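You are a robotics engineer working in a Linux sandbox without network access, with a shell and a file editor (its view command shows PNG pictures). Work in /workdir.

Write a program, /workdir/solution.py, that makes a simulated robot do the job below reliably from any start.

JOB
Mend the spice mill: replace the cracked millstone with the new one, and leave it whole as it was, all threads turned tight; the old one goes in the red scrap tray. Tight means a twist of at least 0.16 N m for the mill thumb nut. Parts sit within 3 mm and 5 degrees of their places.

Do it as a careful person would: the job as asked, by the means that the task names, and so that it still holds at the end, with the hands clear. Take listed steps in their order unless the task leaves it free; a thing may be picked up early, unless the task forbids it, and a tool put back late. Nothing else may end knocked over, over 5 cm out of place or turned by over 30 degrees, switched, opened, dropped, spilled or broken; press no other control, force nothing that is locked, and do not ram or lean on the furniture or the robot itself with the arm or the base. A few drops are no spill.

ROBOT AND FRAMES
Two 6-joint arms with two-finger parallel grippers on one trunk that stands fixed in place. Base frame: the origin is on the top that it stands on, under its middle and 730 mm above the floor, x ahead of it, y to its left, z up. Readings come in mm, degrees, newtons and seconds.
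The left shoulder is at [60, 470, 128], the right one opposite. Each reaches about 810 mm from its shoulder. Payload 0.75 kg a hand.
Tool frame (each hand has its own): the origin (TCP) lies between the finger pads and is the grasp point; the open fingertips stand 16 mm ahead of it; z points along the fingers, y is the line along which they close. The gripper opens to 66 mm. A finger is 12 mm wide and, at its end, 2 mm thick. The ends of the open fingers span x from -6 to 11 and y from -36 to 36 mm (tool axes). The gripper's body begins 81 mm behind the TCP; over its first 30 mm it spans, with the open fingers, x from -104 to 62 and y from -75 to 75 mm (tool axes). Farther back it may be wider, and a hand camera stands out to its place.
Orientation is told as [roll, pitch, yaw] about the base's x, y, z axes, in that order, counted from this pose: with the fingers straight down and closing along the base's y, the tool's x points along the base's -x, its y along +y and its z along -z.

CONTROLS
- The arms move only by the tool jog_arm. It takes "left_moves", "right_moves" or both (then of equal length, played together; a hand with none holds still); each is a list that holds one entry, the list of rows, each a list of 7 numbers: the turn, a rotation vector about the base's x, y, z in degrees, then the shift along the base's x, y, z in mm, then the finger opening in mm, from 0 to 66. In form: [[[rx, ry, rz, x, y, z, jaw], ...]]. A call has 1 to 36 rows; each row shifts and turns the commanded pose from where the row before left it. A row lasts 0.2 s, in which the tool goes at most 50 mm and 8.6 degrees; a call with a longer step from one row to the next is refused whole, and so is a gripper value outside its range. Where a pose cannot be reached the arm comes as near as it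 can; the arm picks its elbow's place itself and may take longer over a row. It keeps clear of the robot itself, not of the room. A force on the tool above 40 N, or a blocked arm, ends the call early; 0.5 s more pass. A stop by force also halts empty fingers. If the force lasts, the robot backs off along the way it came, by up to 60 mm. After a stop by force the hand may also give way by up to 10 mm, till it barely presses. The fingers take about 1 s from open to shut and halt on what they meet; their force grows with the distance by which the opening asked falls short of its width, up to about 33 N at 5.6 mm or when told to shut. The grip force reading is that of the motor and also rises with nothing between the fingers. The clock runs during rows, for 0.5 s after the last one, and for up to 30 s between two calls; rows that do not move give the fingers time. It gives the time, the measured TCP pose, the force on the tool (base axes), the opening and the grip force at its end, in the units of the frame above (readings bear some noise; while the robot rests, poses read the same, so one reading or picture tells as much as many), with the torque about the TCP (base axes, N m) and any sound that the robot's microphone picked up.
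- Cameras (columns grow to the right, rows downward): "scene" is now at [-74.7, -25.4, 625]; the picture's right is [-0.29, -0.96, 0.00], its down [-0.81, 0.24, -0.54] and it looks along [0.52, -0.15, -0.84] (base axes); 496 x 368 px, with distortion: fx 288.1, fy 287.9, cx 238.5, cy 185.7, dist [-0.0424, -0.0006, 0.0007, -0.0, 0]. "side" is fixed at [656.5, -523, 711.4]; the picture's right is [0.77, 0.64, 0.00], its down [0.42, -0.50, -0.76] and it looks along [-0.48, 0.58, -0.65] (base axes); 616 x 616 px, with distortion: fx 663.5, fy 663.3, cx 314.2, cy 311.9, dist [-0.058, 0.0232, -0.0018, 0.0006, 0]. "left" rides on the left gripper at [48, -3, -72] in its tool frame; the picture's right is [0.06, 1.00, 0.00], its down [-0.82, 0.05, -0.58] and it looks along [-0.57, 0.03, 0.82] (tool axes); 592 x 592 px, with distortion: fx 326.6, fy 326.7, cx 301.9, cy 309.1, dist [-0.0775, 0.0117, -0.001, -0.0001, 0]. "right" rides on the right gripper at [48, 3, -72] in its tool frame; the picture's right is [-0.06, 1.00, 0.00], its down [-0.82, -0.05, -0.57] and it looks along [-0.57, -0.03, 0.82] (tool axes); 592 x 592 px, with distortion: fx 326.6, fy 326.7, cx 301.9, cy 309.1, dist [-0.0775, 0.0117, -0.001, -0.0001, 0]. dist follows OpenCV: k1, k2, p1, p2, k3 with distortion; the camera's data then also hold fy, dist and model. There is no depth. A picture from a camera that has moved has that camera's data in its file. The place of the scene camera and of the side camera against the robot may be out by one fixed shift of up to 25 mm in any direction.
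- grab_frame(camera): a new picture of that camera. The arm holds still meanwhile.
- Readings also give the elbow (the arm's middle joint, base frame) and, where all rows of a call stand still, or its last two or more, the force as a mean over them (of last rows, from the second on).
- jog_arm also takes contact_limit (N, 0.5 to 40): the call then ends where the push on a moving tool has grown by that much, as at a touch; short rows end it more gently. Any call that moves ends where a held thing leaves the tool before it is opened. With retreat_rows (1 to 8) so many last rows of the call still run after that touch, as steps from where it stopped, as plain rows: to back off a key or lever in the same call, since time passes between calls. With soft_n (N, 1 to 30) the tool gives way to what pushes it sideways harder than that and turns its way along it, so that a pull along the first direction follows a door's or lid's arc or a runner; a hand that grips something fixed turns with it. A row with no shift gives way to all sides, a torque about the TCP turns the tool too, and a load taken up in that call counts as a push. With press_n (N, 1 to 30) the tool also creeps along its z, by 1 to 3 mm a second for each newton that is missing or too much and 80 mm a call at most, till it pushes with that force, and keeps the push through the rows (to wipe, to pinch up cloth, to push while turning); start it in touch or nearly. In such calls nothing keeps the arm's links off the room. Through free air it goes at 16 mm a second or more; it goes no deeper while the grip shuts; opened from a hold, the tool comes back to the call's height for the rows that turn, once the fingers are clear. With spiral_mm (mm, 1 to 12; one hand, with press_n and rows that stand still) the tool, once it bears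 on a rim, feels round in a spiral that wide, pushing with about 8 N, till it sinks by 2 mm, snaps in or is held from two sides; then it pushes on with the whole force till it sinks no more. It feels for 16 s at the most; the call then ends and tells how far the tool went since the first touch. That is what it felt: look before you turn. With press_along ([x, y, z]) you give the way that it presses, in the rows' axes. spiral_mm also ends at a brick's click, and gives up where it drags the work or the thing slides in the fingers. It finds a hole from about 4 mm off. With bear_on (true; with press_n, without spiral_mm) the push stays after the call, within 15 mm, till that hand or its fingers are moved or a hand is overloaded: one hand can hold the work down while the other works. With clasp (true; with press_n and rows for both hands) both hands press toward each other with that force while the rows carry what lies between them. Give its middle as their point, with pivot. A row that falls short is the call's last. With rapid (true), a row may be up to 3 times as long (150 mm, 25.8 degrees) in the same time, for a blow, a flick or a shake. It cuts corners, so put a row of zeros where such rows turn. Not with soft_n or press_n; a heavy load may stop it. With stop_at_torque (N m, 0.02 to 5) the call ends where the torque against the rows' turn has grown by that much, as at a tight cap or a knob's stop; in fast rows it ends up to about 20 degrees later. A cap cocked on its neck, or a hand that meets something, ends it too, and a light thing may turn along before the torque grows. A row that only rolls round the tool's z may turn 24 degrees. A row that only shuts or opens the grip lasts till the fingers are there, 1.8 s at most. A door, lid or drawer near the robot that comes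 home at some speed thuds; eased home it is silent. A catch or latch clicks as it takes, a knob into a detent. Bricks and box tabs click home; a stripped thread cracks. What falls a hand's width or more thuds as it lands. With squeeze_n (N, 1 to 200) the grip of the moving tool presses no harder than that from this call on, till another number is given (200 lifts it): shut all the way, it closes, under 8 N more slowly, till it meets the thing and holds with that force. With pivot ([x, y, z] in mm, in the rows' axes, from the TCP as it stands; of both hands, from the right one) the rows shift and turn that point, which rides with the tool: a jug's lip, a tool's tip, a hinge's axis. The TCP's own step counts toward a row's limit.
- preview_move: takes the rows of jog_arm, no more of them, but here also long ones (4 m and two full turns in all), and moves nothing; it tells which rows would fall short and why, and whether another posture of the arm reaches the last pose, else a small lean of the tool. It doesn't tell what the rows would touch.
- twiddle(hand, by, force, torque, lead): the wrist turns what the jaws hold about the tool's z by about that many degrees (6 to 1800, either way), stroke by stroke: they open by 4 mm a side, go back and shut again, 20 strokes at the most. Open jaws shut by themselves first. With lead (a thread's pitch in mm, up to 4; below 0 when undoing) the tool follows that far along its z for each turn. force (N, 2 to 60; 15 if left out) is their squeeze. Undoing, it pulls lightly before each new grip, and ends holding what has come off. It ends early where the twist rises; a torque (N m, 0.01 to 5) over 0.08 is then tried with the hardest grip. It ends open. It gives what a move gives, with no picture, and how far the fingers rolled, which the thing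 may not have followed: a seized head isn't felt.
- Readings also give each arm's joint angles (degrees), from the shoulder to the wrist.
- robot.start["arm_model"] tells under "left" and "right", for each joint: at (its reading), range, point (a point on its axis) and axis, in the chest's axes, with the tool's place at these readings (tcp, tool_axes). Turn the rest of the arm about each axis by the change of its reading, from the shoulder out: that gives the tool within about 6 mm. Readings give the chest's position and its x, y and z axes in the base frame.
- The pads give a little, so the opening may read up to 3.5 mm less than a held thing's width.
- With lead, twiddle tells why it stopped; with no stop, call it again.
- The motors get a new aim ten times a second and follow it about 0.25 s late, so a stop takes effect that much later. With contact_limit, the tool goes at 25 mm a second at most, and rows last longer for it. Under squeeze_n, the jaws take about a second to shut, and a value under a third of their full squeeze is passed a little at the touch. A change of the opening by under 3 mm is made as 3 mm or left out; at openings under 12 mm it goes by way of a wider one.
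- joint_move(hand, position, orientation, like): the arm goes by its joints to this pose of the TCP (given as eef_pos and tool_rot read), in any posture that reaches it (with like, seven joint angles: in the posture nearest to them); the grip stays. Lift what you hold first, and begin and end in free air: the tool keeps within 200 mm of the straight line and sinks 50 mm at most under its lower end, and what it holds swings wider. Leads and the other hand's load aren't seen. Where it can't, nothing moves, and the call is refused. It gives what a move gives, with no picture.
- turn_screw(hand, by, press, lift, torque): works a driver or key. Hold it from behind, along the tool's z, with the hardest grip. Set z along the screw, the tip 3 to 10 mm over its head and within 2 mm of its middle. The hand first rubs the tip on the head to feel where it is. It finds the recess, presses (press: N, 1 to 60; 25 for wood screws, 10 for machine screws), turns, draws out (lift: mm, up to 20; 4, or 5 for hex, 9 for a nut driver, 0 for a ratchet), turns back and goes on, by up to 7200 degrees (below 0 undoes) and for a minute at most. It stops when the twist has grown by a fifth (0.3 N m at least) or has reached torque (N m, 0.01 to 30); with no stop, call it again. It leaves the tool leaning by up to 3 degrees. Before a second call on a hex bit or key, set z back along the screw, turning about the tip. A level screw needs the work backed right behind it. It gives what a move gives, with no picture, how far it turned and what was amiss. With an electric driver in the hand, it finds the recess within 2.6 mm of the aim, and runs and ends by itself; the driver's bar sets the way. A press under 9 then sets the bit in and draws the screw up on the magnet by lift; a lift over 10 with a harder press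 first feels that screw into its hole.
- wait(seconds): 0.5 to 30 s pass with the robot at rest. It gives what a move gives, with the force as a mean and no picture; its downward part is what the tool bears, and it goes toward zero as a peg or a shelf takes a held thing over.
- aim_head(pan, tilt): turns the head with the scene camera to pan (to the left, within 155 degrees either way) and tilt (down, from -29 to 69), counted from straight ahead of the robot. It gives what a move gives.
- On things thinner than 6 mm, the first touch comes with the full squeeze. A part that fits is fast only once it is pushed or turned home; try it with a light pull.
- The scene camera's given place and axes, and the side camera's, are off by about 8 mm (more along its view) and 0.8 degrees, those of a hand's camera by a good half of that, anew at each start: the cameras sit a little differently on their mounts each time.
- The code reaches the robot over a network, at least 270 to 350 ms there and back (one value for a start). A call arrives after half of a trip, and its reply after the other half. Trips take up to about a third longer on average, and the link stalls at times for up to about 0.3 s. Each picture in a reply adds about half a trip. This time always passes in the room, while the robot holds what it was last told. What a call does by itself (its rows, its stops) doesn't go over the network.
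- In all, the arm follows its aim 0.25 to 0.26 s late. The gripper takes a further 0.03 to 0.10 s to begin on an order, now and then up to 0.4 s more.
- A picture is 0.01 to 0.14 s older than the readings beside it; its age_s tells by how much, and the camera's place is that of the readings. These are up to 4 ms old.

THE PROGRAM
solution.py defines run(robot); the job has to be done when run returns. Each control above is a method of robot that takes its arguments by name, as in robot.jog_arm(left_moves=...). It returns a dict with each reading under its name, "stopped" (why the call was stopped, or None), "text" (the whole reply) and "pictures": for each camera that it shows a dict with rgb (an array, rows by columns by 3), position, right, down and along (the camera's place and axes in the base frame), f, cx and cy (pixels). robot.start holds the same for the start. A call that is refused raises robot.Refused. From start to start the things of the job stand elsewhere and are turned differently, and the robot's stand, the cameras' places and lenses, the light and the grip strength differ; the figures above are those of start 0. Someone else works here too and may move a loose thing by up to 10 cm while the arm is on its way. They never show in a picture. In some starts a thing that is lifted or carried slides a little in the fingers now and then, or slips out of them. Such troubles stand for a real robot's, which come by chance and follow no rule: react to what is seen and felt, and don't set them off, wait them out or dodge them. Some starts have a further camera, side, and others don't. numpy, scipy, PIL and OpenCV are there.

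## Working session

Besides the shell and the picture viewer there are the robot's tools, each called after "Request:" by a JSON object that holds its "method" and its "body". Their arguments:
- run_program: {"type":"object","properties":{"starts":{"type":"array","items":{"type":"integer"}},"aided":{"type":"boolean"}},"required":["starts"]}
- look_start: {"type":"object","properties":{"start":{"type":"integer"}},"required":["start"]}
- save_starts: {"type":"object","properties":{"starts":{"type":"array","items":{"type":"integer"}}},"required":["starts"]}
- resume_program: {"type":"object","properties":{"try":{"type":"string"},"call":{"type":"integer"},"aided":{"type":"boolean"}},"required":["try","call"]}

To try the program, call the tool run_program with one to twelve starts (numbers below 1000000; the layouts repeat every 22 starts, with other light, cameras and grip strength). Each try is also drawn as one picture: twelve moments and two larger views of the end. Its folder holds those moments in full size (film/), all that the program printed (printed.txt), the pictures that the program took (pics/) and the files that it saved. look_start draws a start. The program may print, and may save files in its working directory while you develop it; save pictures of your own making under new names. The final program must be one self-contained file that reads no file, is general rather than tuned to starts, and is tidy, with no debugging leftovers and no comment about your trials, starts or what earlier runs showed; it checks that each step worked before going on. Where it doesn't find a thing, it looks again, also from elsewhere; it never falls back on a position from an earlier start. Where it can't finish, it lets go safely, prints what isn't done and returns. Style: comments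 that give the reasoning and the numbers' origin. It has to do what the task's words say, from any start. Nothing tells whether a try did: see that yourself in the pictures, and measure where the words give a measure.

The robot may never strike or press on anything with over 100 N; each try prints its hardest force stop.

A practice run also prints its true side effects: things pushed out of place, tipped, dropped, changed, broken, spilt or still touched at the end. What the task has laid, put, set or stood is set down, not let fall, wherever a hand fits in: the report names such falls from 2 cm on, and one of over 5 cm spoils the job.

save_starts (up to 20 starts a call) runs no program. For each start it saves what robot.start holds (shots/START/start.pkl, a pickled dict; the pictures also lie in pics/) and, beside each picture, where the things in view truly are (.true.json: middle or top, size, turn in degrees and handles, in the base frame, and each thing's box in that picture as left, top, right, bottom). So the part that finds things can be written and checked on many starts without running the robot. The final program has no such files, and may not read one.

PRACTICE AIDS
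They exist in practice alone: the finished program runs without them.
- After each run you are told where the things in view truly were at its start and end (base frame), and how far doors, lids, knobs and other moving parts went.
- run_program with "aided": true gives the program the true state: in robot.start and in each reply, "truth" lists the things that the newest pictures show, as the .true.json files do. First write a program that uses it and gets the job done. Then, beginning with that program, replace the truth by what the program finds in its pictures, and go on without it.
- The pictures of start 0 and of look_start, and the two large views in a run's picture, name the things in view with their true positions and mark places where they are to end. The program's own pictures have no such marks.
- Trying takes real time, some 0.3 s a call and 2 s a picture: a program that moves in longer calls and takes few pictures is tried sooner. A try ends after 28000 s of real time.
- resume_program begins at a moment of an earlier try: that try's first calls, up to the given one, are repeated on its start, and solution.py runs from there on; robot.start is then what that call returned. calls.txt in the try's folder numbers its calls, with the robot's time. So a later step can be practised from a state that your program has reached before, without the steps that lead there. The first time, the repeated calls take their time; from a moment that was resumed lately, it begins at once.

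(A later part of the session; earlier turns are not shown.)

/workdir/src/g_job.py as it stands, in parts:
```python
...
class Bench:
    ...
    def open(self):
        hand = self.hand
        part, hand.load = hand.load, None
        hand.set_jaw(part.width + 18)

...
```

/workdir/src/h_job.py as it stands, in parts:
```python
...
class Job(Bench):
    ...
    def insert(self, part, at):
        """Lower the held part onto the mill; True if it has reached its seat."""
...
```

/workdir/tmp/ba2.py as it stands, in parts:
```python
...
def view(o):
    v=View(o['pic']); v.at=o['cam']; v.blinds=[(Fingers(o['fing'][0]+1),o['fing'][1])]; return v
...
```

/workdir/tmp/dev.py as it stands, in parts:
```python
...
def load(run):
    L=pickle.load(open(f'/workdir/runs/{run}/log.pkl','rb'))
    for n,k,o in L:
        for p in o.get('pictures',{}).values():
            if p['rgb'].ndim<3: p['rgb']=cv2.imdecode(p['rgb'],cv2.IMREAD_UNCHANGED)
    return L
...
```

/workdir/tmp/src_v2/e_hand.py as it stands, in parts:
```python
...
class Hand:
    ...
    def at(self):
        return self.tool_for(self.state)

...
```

```bash
cd /workdir && cat src/h_job.py; cat tmp/harness.py; cat tmp/mk.py
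```

```text
# --------------------------------------------------------------------------
# The job.
# --------------------------------------------------------------------------

PITCH = 1.25           # of the spindle's thread
THREAD_START = 160.6   # the height of the nut's underside at which it comes free: six turns up
TIGHT = 0.25           # N m above the free twist: half as much again as asked, a little less than as found


class Job(Bench):

    # ---- Taking the mill apart ----

    def note_crank(self):
        """The way the crank points tells that of the six-sided keys under it as well."""
        self.use(self.nearest())
        for roll in (0, 65, -65):
            view = self.overlook(roll, 160)
            if self.see_mill(view, 3, [self.crank]) and self.see_on_mill(view, self.crank, range(0, 360, 10)):
                self.crank_yaw = yaw_of(self.crank.on_mill)
                for part in (self.old_stone, self.sleeve):
                    part.on_mill = upright(part.seat * UP, self.crank_yaw)
                return
        raise Trouble('the crank is not in view')

    def take(self, part, *places):
        """Get a part into the hand from wherever it is, in a way that suits these places."""
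        hand = self.hand
        if part.lost:
            self.locate(part)
        if hand.load is part:
            return
        if part not in self.fitted:
            self.find_on_table(part)
            self.pick_up(part, self.lean(part, part.at[:3, 3], *places))
            return
        dbg('TAKE OFF', part.name, self.lean(part, *places))
        if part is self.nut:
            self.undo_nut()
        else:
            self.grasp_on_mill(part, self.lean(part, *places))
        self.fitted.remove(part)
        hand.loosen(1.5)
        hand.rise(SPINDLE_TOP + 8 - (hand.at @ hand.grip)[2, 3], hand.grip[:3, 3])
        self.see_load()

    def set_aside(self, part):
        # The nut and the crank need fingers that point straight down, which only the nearer arm can do.
        free = part in self.fitted and part not in (self.nut, self.crank) and not self.hand.load
        hand, place = self.free_spot(part, self.hands if free else [self.hand])
        self.use(hand)
        place = place + self.shift
        self.take(part, place)
        if part is self.crank:
            place = place - 30 * heading(bearing(place - hand.arm.shoulder))   # its hub is at one end
        self.bring(raised(self.held_as(place), 16))
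        self.set_down(place)

    def see_tray(self, view, within):
        fit = view.find(TRAY, self.tray, (within, within, 5, 2, 2, 10), within, (0, -15, 15, -30, 30), tries=5)
        dbg(' tray', fit.at[:3, 3], gap_between(self.tray, fit.at), fit.support, fit.count, tru('red scrap tray'))
        # A held stone leaves some 30 of the tray's 200 edge points in sight.
        if fit.support > 0.7 and fit.count > 15:
            self.tray = flat(fit.at)
        return fit.support > 0.7 or fit.count <= 15

    def find_tray(self):
        """Look at the tray from above; if it has been moved, search wider and from other sides."""
        if not self.hand.load:
            self.hand.jaw = OPEN
        for within, roll in ((30, 0), (120, 0), (120, 70), (120, -70)):
            view, before = self.look_at(self.tray[:3, 3] + 15 * UP, 160, roll), self.tray
            if self.see_tray(self.see_load() if self.hand.load else view, within) and self.tray is not before:
                return
        raise Trouble('the tray is not in view')

    def place_in_tray(self):
        """The tray's middle, or at the end of the arm's reach its near end.
        The stone has 34 mm to spare each way along the tray and 24 mm across."""
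        back = carry(inverse(self.tray), self.hand.arm.shoulder * [1, 1, 0])
        return carry(self.tray, np.clip(back * max(0, 1 - 680 / length(back)), (-22, -12, 0), (22, 12, 0)))

    def scrap(self, part):
        self.use(self.nearest(self.tray[:3, 3]))
        self.find_tray()
        aim = self.place_in_tray()
        self.take(part, aim)
        self.bring(raised(self.held_as(aim), 50))
        if not self.see_tray(self.see_load(), 10) or length(self.place_in_tray() - aim) > 12:
            raise Trouble('the tray has moved')
        self.see_tray(self.set_down(aim, TRAY_FLOOR), 20)
        dbg(' IN TRAY', (inverse(self.tray) @ part.at)[:3, 3], tilt_of(part.at))
        if (abs((inverse(self.tray) @ part.at)[:2, 3]) > (40, 30)).any() or tilt_of(part.at) > 8:
            raise Trouble(f'the {part.name} does not lie flat in the tray')

    # ---- Putting it together ----

    def carrier(self, part):
        """The loose part into or onto which this one has to fit."""
        return {self.sleeve: self.new_stone, self.hopper: self.hood, self.crank: self.sleeve}.get(part)

    def seat_for(self, part):
        """The held part's pose over its seat, at the height zero."""
        mill, yaw, place, carrier = self.hand.mill, self.crank_yaw, np.zeros(3), self.carrier(part)
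        if carrier and part.period:
            yaw += wrap(yaw_of(carrier.on_mill) - yaw, 60)
        if part in (self.hopper, self.crank):
            place = carry(carrier.on_mill, carrier.shape.height * UP) * [1, 1, 0]
        return self.held_as(carry(mill, place), yaw + yaw_of(mill), part.period, -ROLL * (part is self.nut))

    def wiggle(self, part, sizes):
        """Pressing lightly, feel about for the way in; True once the part sinks.  The arm
        is so soft that the part starts to slide only once the circle is some mm wide."""
        hand = self.hand
        mouth, start = hand.grip[:3, 3], (hand.at @ hand.grip)[2, 3]
        angles = np.arange(1, 17) * np.pi / 4
        for size in sizes:
            sway = np.sin(angles / 2) * (min(2 * size, 8) if part.period else 0)
            radius = np.r_[0.5, np.ones(13), 0.5, 0] * size
            hand.shove(np.column_stack([radius * np.cos(angles), radius * np.sin(angles), np.zeros((16, 3)), sway]), mouth)
            dbg(' wiggle', size, gap_between(hand.goal, hand.at, mouth), fz(hand), (hand.at @ hand.grip)[2, 3] - start)
            if (hand.at @ hand.grip)[2, 3] < start - 0.9:
                return True
        return False

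    def insert(self, part, at):
        """Lower the held part onto the mill; True if it has reached its seat."""
        hand = self.hand
        seat, guided = THREAD_START if part is self.nut else part.seat, part.tight[0] - 5
        for _ in range(8):
            if not self.lower(at, (*part.tight, seat), seat - 7, guided):
                raise Trouble(f'the {part.name} did not touch down')
            self.see_mill(self.see_load(), 2)
            now = inverse(hand.mill) @ hand.at @ hand.grip
            dbg(' held up at', now[:3, 3], np.degrees(now[:2, 2]), 'to seat', gap_between(self.seat_for(part), hand.at @ hand.grip), tru(part.name))
            if now[2, 3] < seat + (1.3 if part is self.nut else 3):
                part.on_mill = now
                return True
            if not self.wiggle(part, (1.5, 3) if now[2, 3] < guided else (1.5, 3, 4.5, 6)):
                return False
            hand.goal, at = hand.at, flat(hand.at @ hand.grip)
        return False

    def put_on(self, part):
        dbg('PUT ON', part.name)
        hand = self.hand
        hover = max(SPINDLE_TOP + 5, part.tight[0] + 9)
        if part.shape in (STONE, HOOD):
            # These hide most of the mill, so it is first looked at from 85 mm round the waist.
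            at = raised(self.seat_for(part), CLEAR + 8)
            swing = np.degrees(85 / length((at[:3, 3] - hand.arm.shoulder)[:2]))
            self.travel(nudged(at, np.r_[0, 0, 0, swing * UP], hand.arm.shoulder) @ inverse(hand.grip))
            view = self.see_load()
            if not any(self.see_mill(view, doubt) for doubt in (3, 15, 45)):
                raise Trouble('the mill is not in view')
        for attempt in range(8):
            aim = self.seat_for(part)
            self.bring(raised(aim, hover))
            view = self.see_load()
            if not any(self.see_mill(view, doubt) for doubt in (2, 15, 45)):
                raise Trouble('the mill is not in view')
            if part in (self.hopper, self.crank):
                self.see_on_mill(view, self.carrier(part))
            at = self.seat_for(part)
            if length((at - aim)[:2, 3]) > 5:
                continue
            # From the third try on, the aim goes round the measured place.
            if self.insert(part, pose(0.22 * (attempt > 1) * attempt * heading(137 * attempt)) @ at):
                return
            hand.rise(hover + 3 - (hand.at @ hand.grip)[2, 3], hand.grip[:3, 3])
        raise Trouble(f'the {part.name} does not go on')

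    def seated(self, part):
        """Whether the part was last seen in its place.  The loose crank droops by 6 degrees."""
        off = part.on_mill[:3, 3] - part.seat * UP
        if part in self.fitted: dbg(' SEATED?', part.name, off, tilt_of(part.on_mill), wrap(yaw_of(part.on_mill) - self.crank_yaw, part.period or 1))
        return (part in self.fitted and abs(off[2]) < 2.5 and length(off[:2]) < 3.5
                and tilt_of(part.on_mill) < (9 if part is self.crank else 4))

    def refit(self, part):
        self.use(part.hand or self.nearest(part.at[:3, 3]))
        hand = self.hand
        if part.lost:
            self.locate(part)
        if self.seated(part):
            return
        self.take(part)
        self.put_on(part)
        self.ease_off()
        for _ in range(2 if part.period else 0):
            # Back to the way it pointed at first; the nut will drag it 2 degrees clockwise.
            lacking = wrap(self.crank_yaw + 1.5 - yaw_of(inverse(hand.mill) @ hand.at @ hand.grip), part.period)
            if abs(lacking) > 1.2:
                hand.shove([[0, 0, 0, 0, 0, lacking]], hand.grip[:3, 3])
        part.on_mill = upright(part.seat * UP, yaw_of(inverse(hand.mill) @ hand.at @ hand.grip))
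        self.fitted.append(part)
        self.let_go()
        hand.loosen(1.5)
        self.overlook()
        self.check_on_mill(part)
        if not self.seated(part):
            raise Trouble(f'the {part.name} does not sit in its place')

    # ---- The nut ----

    def regrip(self, roll, squeeze, height):
        """Open, wind the last joint to 'roll', come back onto the axis, and close again."""
        hand, nut = self.hand, self.nut
        self.open()
        hand.roll(roll - hand.aim[5])
        nut.on_mill = pose(height * UP)
        self.check_on_mill(nut)
        goal = hand.goal = hand.arm.stance(carry(hand.mill, (height + nut.hold) * UP), self.pad(nut), 0, roll)
        dbg(' regrip', gap_between(goal, hand.at, PAD), nut.on_mill[:3, 3], height)
        for tolerance in (1.1, 1.1, 1.3, 1.8, 2.2, 2.6):
            if length(gap_between(hand.at, goal, PAD)[:3] * [1, 1, 0.5]) > tolerance:
                hand.step(goal, PAD, reverse=True)
                dbg('  centre', gap_between(goal, hand.at, PAD))
        self.close(nut, hand.mill @ nut.on_mill, squeeze)

    def undo_nut(self):
        """Ends with the nut free in the hand.  The last stroke spans the thread's end,
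        so that the fingers never open round a nut that merely lies on the spindle."""
        hand, nut = self.hand, self.nut
        self.grasp_on_mill(nut, 0, 150)
        height = nut.on_mill[2, 3] if nut.on_mill[2, 3] > nut.seat + 1.5 else nut.seat
        hand.roll(-40, pace=4)   # it is tight over the first 30 degrees
        dbg(' break', hand.twist, hand.width, fz(hand), tru(nut.name))
        hand.roll(-250)
        height += PITCH * 290 / 360
        for _ in range(14):
            if height > THREAD_START + 0.2:
                before, free = hand.at[2, 3], hand.force[2]
                hand.rise(6, PAD)
                dbg(' pull', hand.at[2, 3] - before, hand.force[2] - free, fz(hand))
                if hand.force[2] > -9:
                    return
                hand.shove([[0, 0, -6, 0, 0, 0]])
            sweep = ROLL if height > THREAD_START - 1 else 145
            # A light grip lets the nut climb, and does not drag the mill about.
            self.regrip(sweep, 15, min(height, THREAD_START))
            if nut.on_mill[2, 3] < height - 2:
                height = nut.on_mill[2, 3]
            hand.roll(-2 * sweep)
            height += PITCH * 2 * sweep / 360
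            dbg(' stroke', hand.twist, fz(hand), tru(nut.name))
        raise Trouble('the nut does not come off')

    def start_nut(self):
        """Ends with the nut in the hand and on the thread; gives its height."""
        hand, nut = self.hand, self.nut
        if nut.lost:
            self.locate(nut)
        if nut in self.fitted and nut.on_mill[2, 3] < THREAD_START - 1:
            self.grasp_on_mill(nut, 0, -150)
            return nut.on_mill[2, 3] - 0.7
        self.take(nut)
        self.put_on(nut)
        self.fitted.append(nut)
        hand.roll(ROLL - hand.aim[5], pace=12)
        dbg(' started', hand.twist, fz(hand), (hand.at @ hand.grip)[2, 3], tru(nut.name))
        height = THREAD_START - PITCH * 2 * ROLL / 360
        self.regrip(-150, 15, height)
        return height

    def do_up_nut(self):
        self.use(self.nut.hand)
        hand, nut = self.hand, self.nut
        height = self.start_nut()
        # Whole strokes down to a turn above the seat.  The count of turns is the
        # finer measure; the pictures tell whether the nut has followed them.
        for stroke in range(12):
            left = (height - nut.seat) / PITCH * 360 - 360
            if left < 60:
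                break
            hand.shove([[0, 0, -1, 0, 0, 0]])
            hand.roll(min(300, left))
            height -= PITCH * min(300, left) / 360
            dbg(' stroke', stroke, hand.twist, fz(hand), (hand.at @ hand.grip)[2, 3], tru(nut.name))
            self.regrip(-150, 15, height)
            height = max(height, nut.on_mill[2, 3] - 1.2)
        else:
            raise Trouble('the nut does not take the thread')
        hand.set_jaw(0, squeeze_n=200)
        self.tighten()
        hand.roll(-2)
        self.let_go()
        self.overlook()
        self.check_on_mill(nut)
        dbg(' NUT', nut.on_mill[:3, 3], tilt_of(nut.on_mill))
        if nut.on_mill[2, 3] > nut.seat + 2.5:
            raise Trouble('the nut is tight but not down')

    def tighten(self):
        """Turn on in small steps until the twist has grown by enough.  It grows by
        0.01 N m a degree, so a step of 18 degrees cannot overdo it."""
        hand, twists, strained = self.hand, [], 0
        for _ in range(90):
            # The roll joint's own friction reads as up to 0.07 N m.
            free = np.clip(np.median(twists[:5]), -0.03, 0.09) if twists else 0.0
            load = twists[-1] - free if twists else 0.0
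            strained += load > 0.8 * TIGHT
            if load > TIGHT or strained > 6:
                return
            if hand.aim[5] > ROLL - 18:
                self.regrip(-150, 200, self.nut.seat)
            hand.roll(18 if load < 0.05 else 3, pace=6)
            twists.append(-hand.twist)
            dbg(' tighten', hand.joints[5], hand.aim[5] - hand.joints[5], hand.twist, hand.width, fz(hand), tru(self.nut.name))
        raise Trouble('the nut does not come tight')

    # ---- From start to end ----

    def still_holds(self):
        """Whether the part is still in the fingers; the spindle between them reads under 11 mm."""
        try:
            return self.hand.width > 11 and bool(self.see_load())
        except Trouble:
            return False

    def get_clear(self):
        """After trouble: note a part that has slipped out, and bring the hand into free air."""
        hand = self.hand
        if not hand:
            return
        part = hand.load
        if part and part not in self.fitted and not self.still_holds():
            self.lose(part, hand.at @ hand.grip)
        if part and (part.lost or part in self.fitted):
            hand.load = None
        if hand.hang < hand.sag(hand.at) - 5:
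            hand.shove([[0, 0, hand.sag(hand.at) - hand.hang - 2, 0, 0, 0]])
        if hand.load:
            at = hand.at @ hand.grip
            on_spindle = length((at - hand.mill)[:2, 3]) < 20
            hand.rise(max(15, (SPINDLE_TOP + 8 - at[2, 3]) * on_spindle), hand.grip[:3, 3])
        else:
            hand.set_jaw(OPEN)
            hand.rise(20, PAD)

    def persist(self, step, *arguments):
        """Do a step; after trouble get clear, and try again from how things then stand."""
        for attempt in range(6):
            try:
                if attempt:
                    self.get_clear()
                return step(*arguments)
            except Trouble as trouble:
                print(f'Trouble: {trouble}')
                dbg('TROUBLE', trouble)
                last = trouble
        raise last

    def run(self):
        for hand in self.hands:
            hand.reset_aim()
        self.persist(self.find_things)
        self.persist(self.note_crank)
        for part in (self.nut, self.crank, self.hopper, self.hood, self.sleeve):
            self.persist(self.set_aside, part)
        self.persist(self.scrap, self.old_stone)
        for part in (self.new_stone, self.sleeve, self.hood, self.hopper, self.crank):
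            self.persist(self.refit, part)
        self.persist(self.do_up_nut)
        self.check_on_mill(self.crank); self.seated(self.crank)
        self.rest(self.hand)


# ---- dev harness ----
import pickle, time, traceback, zlib
np.set_printoptions(suppress=True,precision=1,linewidth=250)
class Log:
    def __init__(s,robot):
        s.r=robot; s.start=robot.start; s.last=robot.start; s.log=[('start',{},robot.start)]; s.Refused=robot.Refused; s.out=open('out.txt','w'); s.n=0; s.truth={t['name']:t for t in robot.start.get('truth',[])}
    def __getattr__(s,n):
        f=getattr(s.r,n)
        def g(**k):
            o=f(**k); s.n+=1
            s.log.append((n,k,{**o,'pictures':{c:{**p,'rgb':cv2.imencode('.png',p['rgb'])[1]} for c,p in o.get('pictures',{}).items()}}))
            if 'left_eef_pos' in o: s.last=o
            if 'truth' in o: s.truth.update({t['name']:t for t in o['truth']})
            if o.get('stopped'): dbg('STOPPED',o['stopped'])
            if 'sound' in o and o['sound']: dbg('SOUND',o['sound'])
            return o
        return g
    def save(s): pickle.dump(s.log,open('log.pkl','wb')); s.out.flush()
LOG=None
def dbg(*a):
    print(f'[{LOG.n} {LOG.last["clock"]:.0f}s]',*[round(float(x),2) if isinstance(x,(float,np.floating)) else x for x in a],file=LOG.out,flush=True)
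def fz(h): return np.array(h.reply[h.side+'_wrist_force']).round().astype(int)
def tru(name):
    t=LOG.truth.get(name)
    return '' if not t else 'T'+str([*[int(x) for x in t.get('centre',t.get('top'))],int(t['yaw']),t.get('tilt')]).replace(' ','')
def run(robot):
    global LOG
    LOG=Log(robot)
    try: main(LOG)
    except Exception: print(traceback.format_exc()[-1200:]); dbg(traceback.format_exc()[-1200:])
    finally: LOG.save()
def main(r): Job(r).run()
import sys,glob
src=''.join(open(f).read() for f in sorted(glob.glob('/workdir/src/[a-y]_*.py')))
open('/workdir/solution.py','w').write(src+open('/workdir/tmp/harness.py').read()+''.join(open(f).read() for f in sys.argv[1:]))
compile(open('/workdir/solution.py').read(),'s','exec')
```

```bash
cd /workdir && cat tmp/fr.py tmp/dev.py tmp/v.sh; sh tmp/v.sh 021_start5 436 500 "rise|lower" 200; python3 tmp/fr.py 021_start5:460 021_start7:460
```

```text
# usage: fr.py [-s size] [-c cols] run:call run:call ...   (the picture taken at or last before that call)
import sys, pickle, cv2, numpy as np
sys.path.insert(0,'/workdir/tmp')
from mont import mont
a=sys.argv[1:]; size=440; cols=3
while a[0].startswith('-'):
    if a[0]=='-s': size=int(a[1])
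    if a[0]=='-c': cols=int(a[1])
    a=a[2:]
ims=[]; cache={}
for x in a:
    run,ns=x.split(':')
    if run not in cache: cache[run]=pickle.load(open(f'/workdir/runs/{run}/log.pkl','rb'))
    L=cache[run]
    for n in ns.split(','):
        n=min(int(n),len(L)-1)
        while L[n][0]!='grab_frame': n-=1
        cam=L[n][1]['camera']; im=cv2.imdecode(L[n][2]['pictures'][cam]['rgb'],cv2.IMREAD_UNCHANGED)[...,:3]
        if cam in('left','right'): im=im[::-1,::-1]
        im=np.ascontiguousarray(im); cv2.putText(im,f'{run}:{n} {cam}',(4,20),0,0.7,(255,255,0),2); ims.append(im)
mont(ims,'/workdir/tmp/m.png',min(cols,len(ims)),size)
import sys, glob, pickle, time
sys.path.insert(0,'/workdir/tmp')
from mont import mont
for _f in sorted(glob.glob('/workdir/src/[a-y]_*.py')): exec(compile(open(_f).read(),_f,'exec'))
np.set_printoptions(suppress=True,precision=2,linewidth=190)
def load(run):
    L=pickle.load(open(f'/workdir/runs/{run}/log.pkl','rb'))
    for n,k,o in L:
        for p in o.get('pictures',{}).values():
            if p['rgb'].ndim<3: p['rgb']=cv2.imdecode(p['rgb'],cv2.IMREAD_UNCHANGED)
    return L
def frames(run,cam=None):
    L=load(run); out=[]; last=None
    for i,(n,k,o) in enumerate(L):
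        if 'left_eef_pos' in o: last=o
        if n=='grab_frame' and (cam is None or k['camera']==cam): out.append(dict(i=i,cam=k['camera'],pic=o['pictures'][k['camera']],read=last,truth={t['name']:t for t in o.get('truth',[])}))
    return out
def overlay(v,items,zoom=2,crop=None,rot=True):
    im=cv2.resize(v.rgb,None,fx=zoom,fy=zoom,interpolation=cv2.INTER_CUBIC); allp=[]
    for it in items:
        shape,at=it[:2]; P,T=v.outline(shape,at,it[2] if len(it)>2 else ())
        if len(P)==0: continue
        px,n=v.across(P,T,at); off,w=v.steps_across(px,n,2.5); ok=((abs(off)<1)&(w>.2)).any(1); allp.append(px)
        for p,o in zip(px,ok): cv2.circle(im,tuple(np.round(((p+.5)*zoom-.5)*8).astype(int)),8,(0,255,0) if o else (255,0,255),-1,cv2.LINE_AA,3)
    if crop and allp:
        a=np.vstack(allp); c=(a.min(0)+a.max(0))/2; h=min(295,max(60,(a.max(0)-a.min(0)).max()/2+crop)); c=np.clip(c,h,v.size-h); x0,y0=((c-h)*zoom).astype(int); n=int(2*h*zoom); im=im[max(y0,0):y0+n,max(x0,0):x0+n]
    return np.ascontiguousarray(im[::-1,::-1]) if rot else im
import json
def shot(s):
    T={}
    for f in glob.glob(f'/workdir/shots/{s%22}/pics/*.true.json')+glob.glob(f'/workdir/shots/{s}/pics/*.true.json'):
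        d=json.load(open(f)); d=d if isinstance(d,list) else d.get('things',d)
        for t in d: T[t['name']]=t
    return pickle.load(open(f'/workdir/shots/{s}/start.pkl','rb')),T
SHOTS=sorted(int(p.split('/')[-1]) for p in glob.glob('/workdir/shots/*'))
# usage: v.sh run from to [drop-regex] [width]
awk -v a=$2 -v b=$3 '{n=substr($1,2)+0} n>=a && n<=b' runs/$1/out.txt | grep -Ev "fingers \[|${4:-XXXX}" | sed -E 's/^\[([0-9]+) [0-9]+s\]/\1/; s/\.0,/,/g; s/ +/ /g; s/\[ /[/g; s/ \]/]/g; s/(^|[ [-])0\.([0-9])/\1.\2/g; s/-0\.([] ])/0\1/g; s/([0-9])\.([] ])/\1\2/g; s/mill thumb nut/nut/; s/part (mill|drive|new|cracked) /part /; s/load (mill|drive|new|cracked) /load /' | cut -c1-${5:-150}
449 load millstone [-.1 0 -.1 0 .3 0] .76 303 [2 .2 40.8] [-.4 -.5] T[176,-48,73,38,0] 1
449 mill [.6 .9 -.1 -.3 .2 0] .91 187 T[176,-47,82,97,0]
449 held up at [0 -.6 51.4] [0 0] to seat [.1 -.6 51.4 0 0 -.1] T[176,-48,73,38,0]
453 opened [.3 0 .1 -.1 -.1 0] T[176,-48,73,39,0]
460 mill [-.1 -1.9 -.1 .5 -.1 0] .66 694 T[176,-47,82,97,0]
460 part millstone [175.3 -53.1 60.8] [-1.5 -4.1 8.8 -2.3 1 0] .58 390 T[176,-48,73,39,0]
460 TROUBLE the new millstone is not in its place
468 mill [0 .6 -.2 -.2 0 0] .63 411 T[176,-47,82,97,0]
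468 part millstone [175.4 -52.8 60.9] [-1.5 -4.3 8.9 -2.4 .8 0] .62 387 T[176,-48,73,39,0]
468 part millstone [170.8 -45.6 161.6] [-6.2 2.9 -1.4 -1.3 1.5 47.5] .16 367 T[176,-48,73,39,0]
468 SEATED? new millstone [-2.1 -4.1 8.9] 2.5 1.72
468 TAKE OFF new millstone 0
473 approach [-.1 .2 -.1 -.2 0 .1]
474 mill [.6 3.1 -3.7 -1.2 .6 .1] .52 525 T[176,-47,82,97,0]
474 part millstone [177.3 -49.1 54.8] [1.9 3.8 -6.1 3.2 -1.3 0] .72 345 T[176,-48,73,39,0]
482 close new millstone [.1 -.4 -1 0 .3 0] 25.5 32.8
497 load millstone [.1 .1 2.2 1.3 -.5 -.7] .77 283 [1.5 -.2 36.8] [1.3 .4] T[176,-48,195,39,1] 1
497 PUT ON new millstone
499 load millstone [-.1 .1 0 .1 .1 .1] .85 282 [1.5 -.1 36.8] [1.4 .2] T[92,-35,205,49,2] 1
499 mill [.6 -.9 3.4 .5 -.4 0] .85 253 T[176,-48,82,97,0]
```

View /workdir/tmp/m.png

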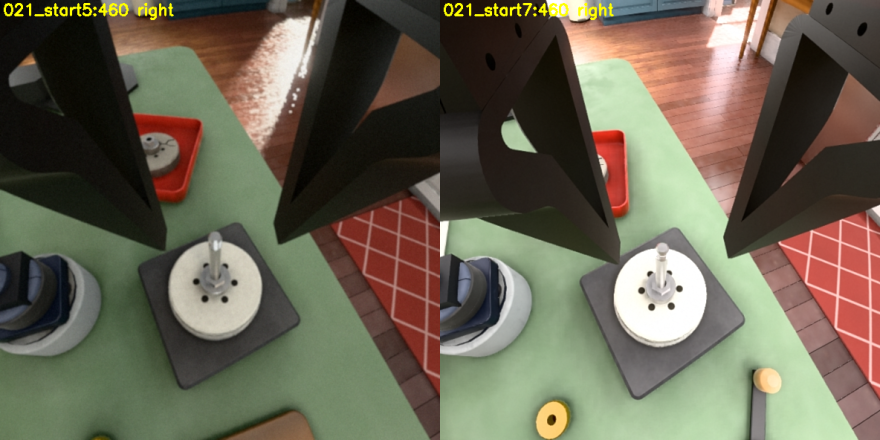

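```bash
cd /workdir && cp -r src tmp/src_v3 && cat > tmp/replay.py <<'EOF'
# replay a logged run through a source version; yields the job at chosen calls
import sys,glob,pickle,copy,cv2,numpy as np
class Stop(Exception): pass
class Refused(Exception): pass
class Fake:
    Refused=Refused
    def __init__(s,run,stop):
        s.L=pickle.load(open(f'/workdir/runs/{run}/log.pkl','rb')); s.start=s.L[0][2]; s.n=0; s.stop=stop
    def __getattr__(s,name):
        if name.startswith('__'): raise AttributeError(name)
        def g(**k):
            if s.n+1>=s.stop or s.n+1>=len(s.L): raise Stop()
            s.n+=1; n,kk,o=s.L[s.n]
            assert n==name,(s.n,n,name)
            return {**o,'pictures':{c:{**p,'rgb':cv2.imdecode(p['rgb'],cv2.IMREAD_UNCHANGED)} for c,p in o.get('pictures',{}).items()}}
        return g
def replay(run,stop,src,hook=None):
    G={'dbg':lambda *a:None,'fz':lambda h:0,'tru':lambda n:''}
    for f in sorted(glob.glob(src+'/[a-y]_*.py')): exec(compile(open(f).read(),f,'exec'),G)
    if hook: hook(G)
    r=Fake(run,stop); j=G['Job'](r)
    try: j.run()
    except Stop: pass
    return j,r,G
EOF
cat > tmp/rp1.py <<'EOF'
import sys,pickle; sys.path.insert(0,'/workdir/tmp')
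from replay import *
run=sys.argv[1]; out=[]
def hook(G):
    old=G['Bench'].see_on_mill
    def new(self,view,part,yaws=(0,)):
        r=self.robot; rec=dict(n=r.n,run=run,name=part.name,cam=view.at.copy(),tool=self.hand.at,width=self.hand.width,load=self.hand.load and self.hand.load.name,grip=self.hand.grip,mill=self.hand.mill,fitted={p.name:p.on_mill.copy() for p in self.fitted},yaws=list(yaws),pic=[p for p in r.L[r.n][2]['pictures'].values()][0],truth={t['name']:t for t in r.L[r.n][2].get('truth',[])})
        f=old(self,view,part,yaws); rec['fit']=f and (f.at,f.support); out.append(rec); return f
    G['Bench'].see_on_mill=new
try: replay(run,10000,'/workdir/tmp/src_v3',hook)
except Exception as e: print(run,repr(e))
pickle.dump(out,open(f'/workdir/tmp/som_{run}.pkl','wb')); print(run,len(out))
EOF
export OMP_NUM_THREADS=1 OPENBLAS_NUM_THREADS=1; time (python3 tmp/rp1.py 021_start5 & python3 tmp/rp1.py 021_start7; wait)
```

```text
Trouble: the new millstone does not sit in its place
021_start7 32
Trouble: the new millstone is not in its place
Trouble: the new millstone is not in its place
Trouble: the new millstone is not in its place
Trouble: the new millstone is not in its place
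Trouble: the new millstone is not in view
Trouble: the new millstone is not in view
021_start5 Trouble('the new millstone is not in view')
021_start5 21
real	1m12.078s
user	2m18.930s
sys	0m2.578s
```

```bash
cd /workdir && export OMP_NUM_THREADS=1 OPENBLAS_NUM_THREADS=1; time ( (for s in 0 1 2 9; do python3 tmp/rp1.py 021_start$s; done) & (for s in 12 14 13 3; do python3 tmp/rp1.py 021_start$s; done); wait)
```

```text
021_start0 30
Trouble: the mill crank has moved
021_start12 30
Trouble: the mill thumb nut has moved
021_start1 30
Trouble: the mill hopper has moved
021_start14 31
Trouble: stopped in row 6 (right hand): the held thing left the tool; the commanded pose is now the measured one
Trouble: the drive sleeve is not in view
Trouble: the drive sleeve is not in view
Trouble: the drive sleeve is not in view
Trouble: the drive sleeve is not in view
Trouble: the drive sleeve is not in view
021_start13 Trouble('the drive sleeve is not in view')
021_start13 15
021_start2 30
Trouble: something is in the way of the mill thumb nut
021_start3 Trouble('the mill crank is not in its place')
021_start3 31
Trouble: stopped in row 11 (left hand): the held thing left the tool; the commanded pose is now the measured one
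Trouble: stopped in row 11 (left hand): the held thing left the tool; the commanded pose is now the measured one
Trouble: the mill hopper is not in the hand
021_start9 29
real	5m55.026s
user	10m47.549s
sys	0m11.938s
```

```bash
cd /workdir && python3 - <<'EOF'
import pickle
for run in ('021_start3','021_start11','021_start15','021_start2'):
    L=pickle.load(open(f'runs/{run}/log.pkl','rb'))
    seen=0
    for i,(n,k,o) in enumerate(L):
        t=o.get('text','')
        if 'out of reach' in t or 'short' in t:
            seen+=1
            if seen<3: print(run,i,n,[kk for kk in o if not kk.startswith(('left','right'))],'\n',t[:900],'\n')
    print(run,seen)
EOF
```

```text
021_start3 96 jog_arm ['stopped', 'text', 'clock', 'chest position', 'chest axes', 'head pan, tilt', 'truth', 'pictures'] 
 clock: 240.0
left_eef_pos: [28.5, 123.3, 45.3]
left_tool_rot: [2.1, -0.7, -100.7]
left_wrist_force: [0.2, -0.8, 0.2]
left_wrist_torque: [0.02, 0.03, 0.01]
left_width: 28.5
left_grip_force: 13.8
left_joint angles: [96.4, 7.8, 0.0, 117.3, -2.6, 54.2, -2.9]
left_elbow: [48.9, 371.0, 416.8]
left hand out of reach, approached as far as the arm can: row 1 (row 1: the arm would meet the robot's body; short by 4.0 mm and 0.0 degrees)
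right_eef_pos: [390.6, -469.9, 319.5]
right_tool_rot: [-0.1, 1.0, 0.0]
right_wrist_force: [0.5, -0.2, 0.2]
right_wrist_torque: [-0.01, -0.01, -0.01]
right_width: 66.0
right_grip_force: 0.2
right_joint angles: [0.1, -2.3, 0.0, 75.0, -0.1, 108.3, 0.0]
right_elbow: [107.8, -469.9, 429.9]
left joints allow a turn about the tool's z of: [10.0, -170.0]
chest position: [0.0, 0.3, 128.1]
chest axes: [[1.0, 0.0, 0.0], [0.0, 1.0, 0.0], [0.0, 0.0, 1.0]]
head pan, tilt: [0.1, 6 

021_start3 98 jog_arm ['stopped', 'text', 'clock', 'chest position', 'chest axes', 'head pan, tilt', 'truth', 'pictures'] 
 clock: 241.8
left_eef_pos: [28.6, 123.6, 45.0]
left_tool_rot: [2.1, -0.6, -100.7]
left_wrist_force: [-0.6, 0.5, 0.8]
left_wrist_torque: [-0.04, -0.01, -0.04]
left_width: 28.5
left_grip_force: 13.7
left_joint angles: [96.4, 7.8, 0.0, 117.3, -2.6, 54.2, -2.9]
left_elbow: [48.9, 371.0, 416.8]
left hand out of reach, approached as far as the arm can: row 2 (row 2: the arm would meet the robot's body; short by 4.0 mm and 1.0 degrees)
right_eef_pos: [390.6, -469.9, 319.5]
right_tool_rot: [-0.1, 1.0, 0.0]
right_wrist_force: [-0.4, -0.2, 0.1]
right_wrist_torque: [0.01, 0.03, -0.02]
right_width: 66.0
right_grip_force: 0.1
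right_joint angles: [0.1, -2.3, 0.0, 75.0, -0.1, 108.3, 0.0]
right_elbow: [107.8, -469.9, 429.9]
left joints allow a turn about the tool's z of: [10.0, -170.0]
chest position: [0.0, 0.3, 128.1]
chest axes: [[1.0, 0.0, 0.0], [0.0, 1.0, 0.0], [0.0, 0.0, 1.0]]
head pan, tilt: [0.1, 

021_start3 3
021_start11 722 jog_arm ['stopped', 'text', 'clock', 'chest position', 'chest axes', 'head pan, tilt', 'truth', 'pictures'] 
 clock: 1173.4
left_eef_pos: [186.1, -0.8, 221.5]
left_tool_rot: [-1.8, -1.0, 100.0]
left_wrist_force: [0.7, -0.5, 0.6]
left_wrist_torque: [0.06, -0.02, 0.03]
left_width: 26.1
left_grip_force: 33.0
left_joint angles: [75.8, 28.6, 0.0, 50.3, -1.9, 102.0, 175.4]
left_elbow: [108.0, 279.9, 363.1]
left hand out of reach, approached as far as the arm can: row 4 (row 4: joint 6 at its end (1 is at the shoulder); short by 9.0 mm and 1.0 degrees)
right_eef_pos: [388.2, -477.6, 323.2]
right_tool_rot: [-2.3, 1.5, -3.0]
right_wrist_force: [-0.1, 0.2, 0.1]
right_wrist_torque: [-0.04, 0.01, 0.02]
right_width: 65.9
right_grip_force: 0.0
right_joint angles: [0.0, -2.1, 0.0, 74.1, -2.3, 109.6, 2.2]
right_elbow: [109.0, -470.2, 430.2]
left joints allow a turn about the tool's z of: [350.0, 0.0]
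chest position: [0.2, -0.0, 128.1]
chest axes: [[1.0, 0.0, 0.0], [0.0, 1.0, 0.0], [0.0, 0.0, 1.0]]
head pan, til 

021_start11 723 jog_arm ['stopped', 'text', 'clock', 'chest position', 'chest axes', 'head pan, tilt', 'truth', 'pictures'] 
 clock: 1175.4
left_eef_pos: [182.8, -5.9, 200.1]
left_tool_rot: [-1.7, -1.1, 99.4]
left_wrist_force: [0.4, -1.8, 0.6]
left_wrist_torque: [0.07, 0.01, -0.01]
left_width: 26.1
left_grip_force: 33.1
left_joint angles: [76.3, 28.9, 0.0, 53.9, -1.8, 98.1, 175.4]
left_elbow: [107.1, 279.0, 362.2]
left hand out of reach, approached as far as the arm can: row 6 (row 6: joint 6 at its end (1 is at the shoulder); short by 5.0 mm and 1.0 degrees)
right_eef_pos: [388.2, -477.6, 323.2]
right_tool_rot: [-2.3, 1.5, -3.0]
right_wrist_force: [-0.4, 1.0, 0.6]
right_wrist_torque: [-0.01, -0.01, 0.04]
right_width: 65.9
right_grip_force: 0.0
right_joint angles: [0.0, -2.1, 0.0, 74.1, -2.3, 109.6, 2.2]
right_elbow: [109.0, -470.2, 430.2]
left joints allow a turn about the tool's z of: [350.0, 0.0]
chest position: [0.2, -0.0, 128.1]
chest axes: [[1.0, 0.0, 0.0], [0.0, 1.0, 0.0], [0.0, 0.0, 1.0]]
head pan, tilt 

021_start11 25
021_start15 397 jog_arm ['stopped', 'text', 'clock', 'chest position', 'chest axes', 'head pan, tilt', 'truth', 'pictures'] 
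 clock: 684.9
left_eef_pos: [387.5, 467.4, 323.6]
left_tool_rot: [-0.7, 1.4, 1.3]
left_wrist_force: [-0.9, 0.5, -0.8]
left_wrist_torque: [-0.01, -0.02, -0.01]
left_width: 44.0
left_grip_force: 0.0
left_joint angles: [0.1, -2.4, 0.0, 74.3, 0.7, 109.5, 1.6]
left_elbow: [107.0, 470.1, 430.0]
right_eef_pos: [12.5, -143.2, 105.6]
right_tool_rot: [-7.9, 7.7, 97.2]
right_wrist_force: [-0.7, 0.5, 1.5]
right_wrist_torque: [-0.06, -0.01, -0.03]
right_width: 46.0
right_grip_force: 0.1
right_joint angles: [102.6, 4.6, 0.0, 109.0, -7.4, 74.9, 7.2]
right_elbow: [42.0, -389.0, 421.8]
right hand out of reach, approached as far as the arm can: row 3 (row 3: the arm would meet the robot's body; short by 5.0 mm and 0.0 degrees)
right joints allow a turn about the tool's z of: [160.0, -180.0]
chest position: [-0.2, -0.1, 128.1]
chest axes: [[1.0, 0.0, 0.0], [0.0, 1.0, 0.0], [0.0, 0.0, 1.0]]
head pan, tilt: [ 

021_start15 398 jog_arm ['stopped', 'text', 'clock', 'chest position', 'chest axes', 'head pan, tilt', 'truth', 'pictures'] 
 clock: 685.9
left_eef_pos: [387.5, 467.4, 323.6]
left_tool_rot: [-0.7, 1.4, 1.3]
left_wrist_force: [-1.2, -0.4, -0.3]
left_wrist_torque: [-0.04, -0.02, -0.02]
left_width: 44.0
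left_grip_force: 0.0
left_joint angles: [0.1, -2.4, 0.0, 74.3, 0.7, 109.5, 1.6]
left_elbow: [107.0, 470.1, 430.0]
right_eef_pos: [12.5, -143.4, 105.2]
right_tool_rot: [-7.9, 7.7, 97.2]
right_wrist_force: [0.2, -0.3, 1.0]
right_wrist_torque: [-0.06, 0.01, -0.02]
right_width: 46.0
right_grip_force: 0.0
right_joint angles: [102.6, 4.6, 0.0, 109.1, -7.4, 74.8, 7.2]
right_elbow: [42.0, -388.0, 422.0]
right hand out of reach, approached as far as the arm can: row 1 (row 1: the arm would meet the robot's body; short by 4.0 mm and 0.0 degrees)
right joints allow a turn about the tool's z of: [160.0, -180.0]
chest position: [-0.2, -0.1, 128.1]
chest axes: [[1.0, 0.0, 0.0], [0.0, 1.0, 0.0], [0.0, 0.0, 1.0]]
head pan, tilt: [ 

021_start15 25
021_start2 705 jog_arm ['stopped', 'text', 'clock', 'chest position', 'chest axes', 'head pan, tilt', 'truth', 'pictures'] 
 clock: 1157.9
left_eef_pos: [146.8, 24.9, 176.5]
left_tool_rot: [-0.6, 1.3, 96.2]
left_wrist_force: [1.0, 0.1, -0.1]
left_wrist_torque: [0.06, -0.02, -0.02]
left_width: 26.1
left_grip_force: 32.6
left_joint angles: [79.2, 18.0, 0.0, 75.5, -0.5, 85.1, 175.4]
left_elbow: [88.2, 323.0, 395.0]
left hand out of reach, approached as far as the arm can: row 2 (row 2: joint 6 at its end (1 is at the shoulder); short by 4.0 mm and 1.0 degrees)
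right_eef_pos: [395.5, -463.6, 320.5]
right_tool_rot: [2.5, -0.3, 3.5]
right_wrist_force: [0.7, -1.1, 0.7]
right_wrist_torque: [-0.02, -0.04, 0.0]
right_width: 66.0
right_grip_force: 0.1
right_joint angles: [-0.4, -2.0, 0.0, 74.5, 2.6, 107.4, -3.2]
right_elbow: [108.9, -470.0, 430.0]
left joints allow a turn about the tool's z of: [350.0, 0.0]
chest position: [-0.1, -0.1, 127.9]
chest axes: [[1.0, 0.0, 0.0], [0.0, 1.0, 0.0], [0.0, 0.0, 1.0]]
head pan, tilt: 

021_start2 711 jog_arm ['stopped', 'text', 'clock', 'chest position', 'chest axes', 'head pan, tilt', 'truth', 'pictures'] 
 clock: 1164.3
left_eef_pos: [146.9, 24.9, 167.5]
left_tool_rot: [-0.5, 0.9, 96.3]
left_wrist_force: [-1.0, 2.6, -1.0]
left_wrist_torque: [-0.1, -0.05, -0.02]
left_width: 26.1
left_grip_force: 32.9
left_joint angles: [79.1, 18.4, 0.0, 76.7, -0.4, 83.9, 175.4]
left_elbow: [88.9, 321.1, 394.1]
left hand out of reach, approached as far as the arm can: row 1 (row 1: joint 6 at its end (1 is at the shoulder); short by 3.0 mm and 1.0 degrees)
right_eef_pos: [395.5, -463.6, 320.4]
right_tool_rot: [2.5, -0.3, 3.5]
right_wrist_force: [-0.1, -0.4, -0.3]
right_wrist_torque: [0.04, -0.02, 0.03]
right_width: 66.0
right_grip_force: 0.1
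right_joint angles: [-0.4, -2.0, 0.0, 74.5, 2.6, 107.4, -3.2]
right_elbow: [108.9, -470.0, 430.0]
left joints allow a turn about the tool's z of: [350.0, 0.0]
chest position: [-0.1, -0.1, 127.9]
chest axes: [[1.0, 0.0, 0.0], [0.0, 1.0, 0.0], [0.0, 0.0, 1.0]]
head pan, ti 

021_start2 3
```

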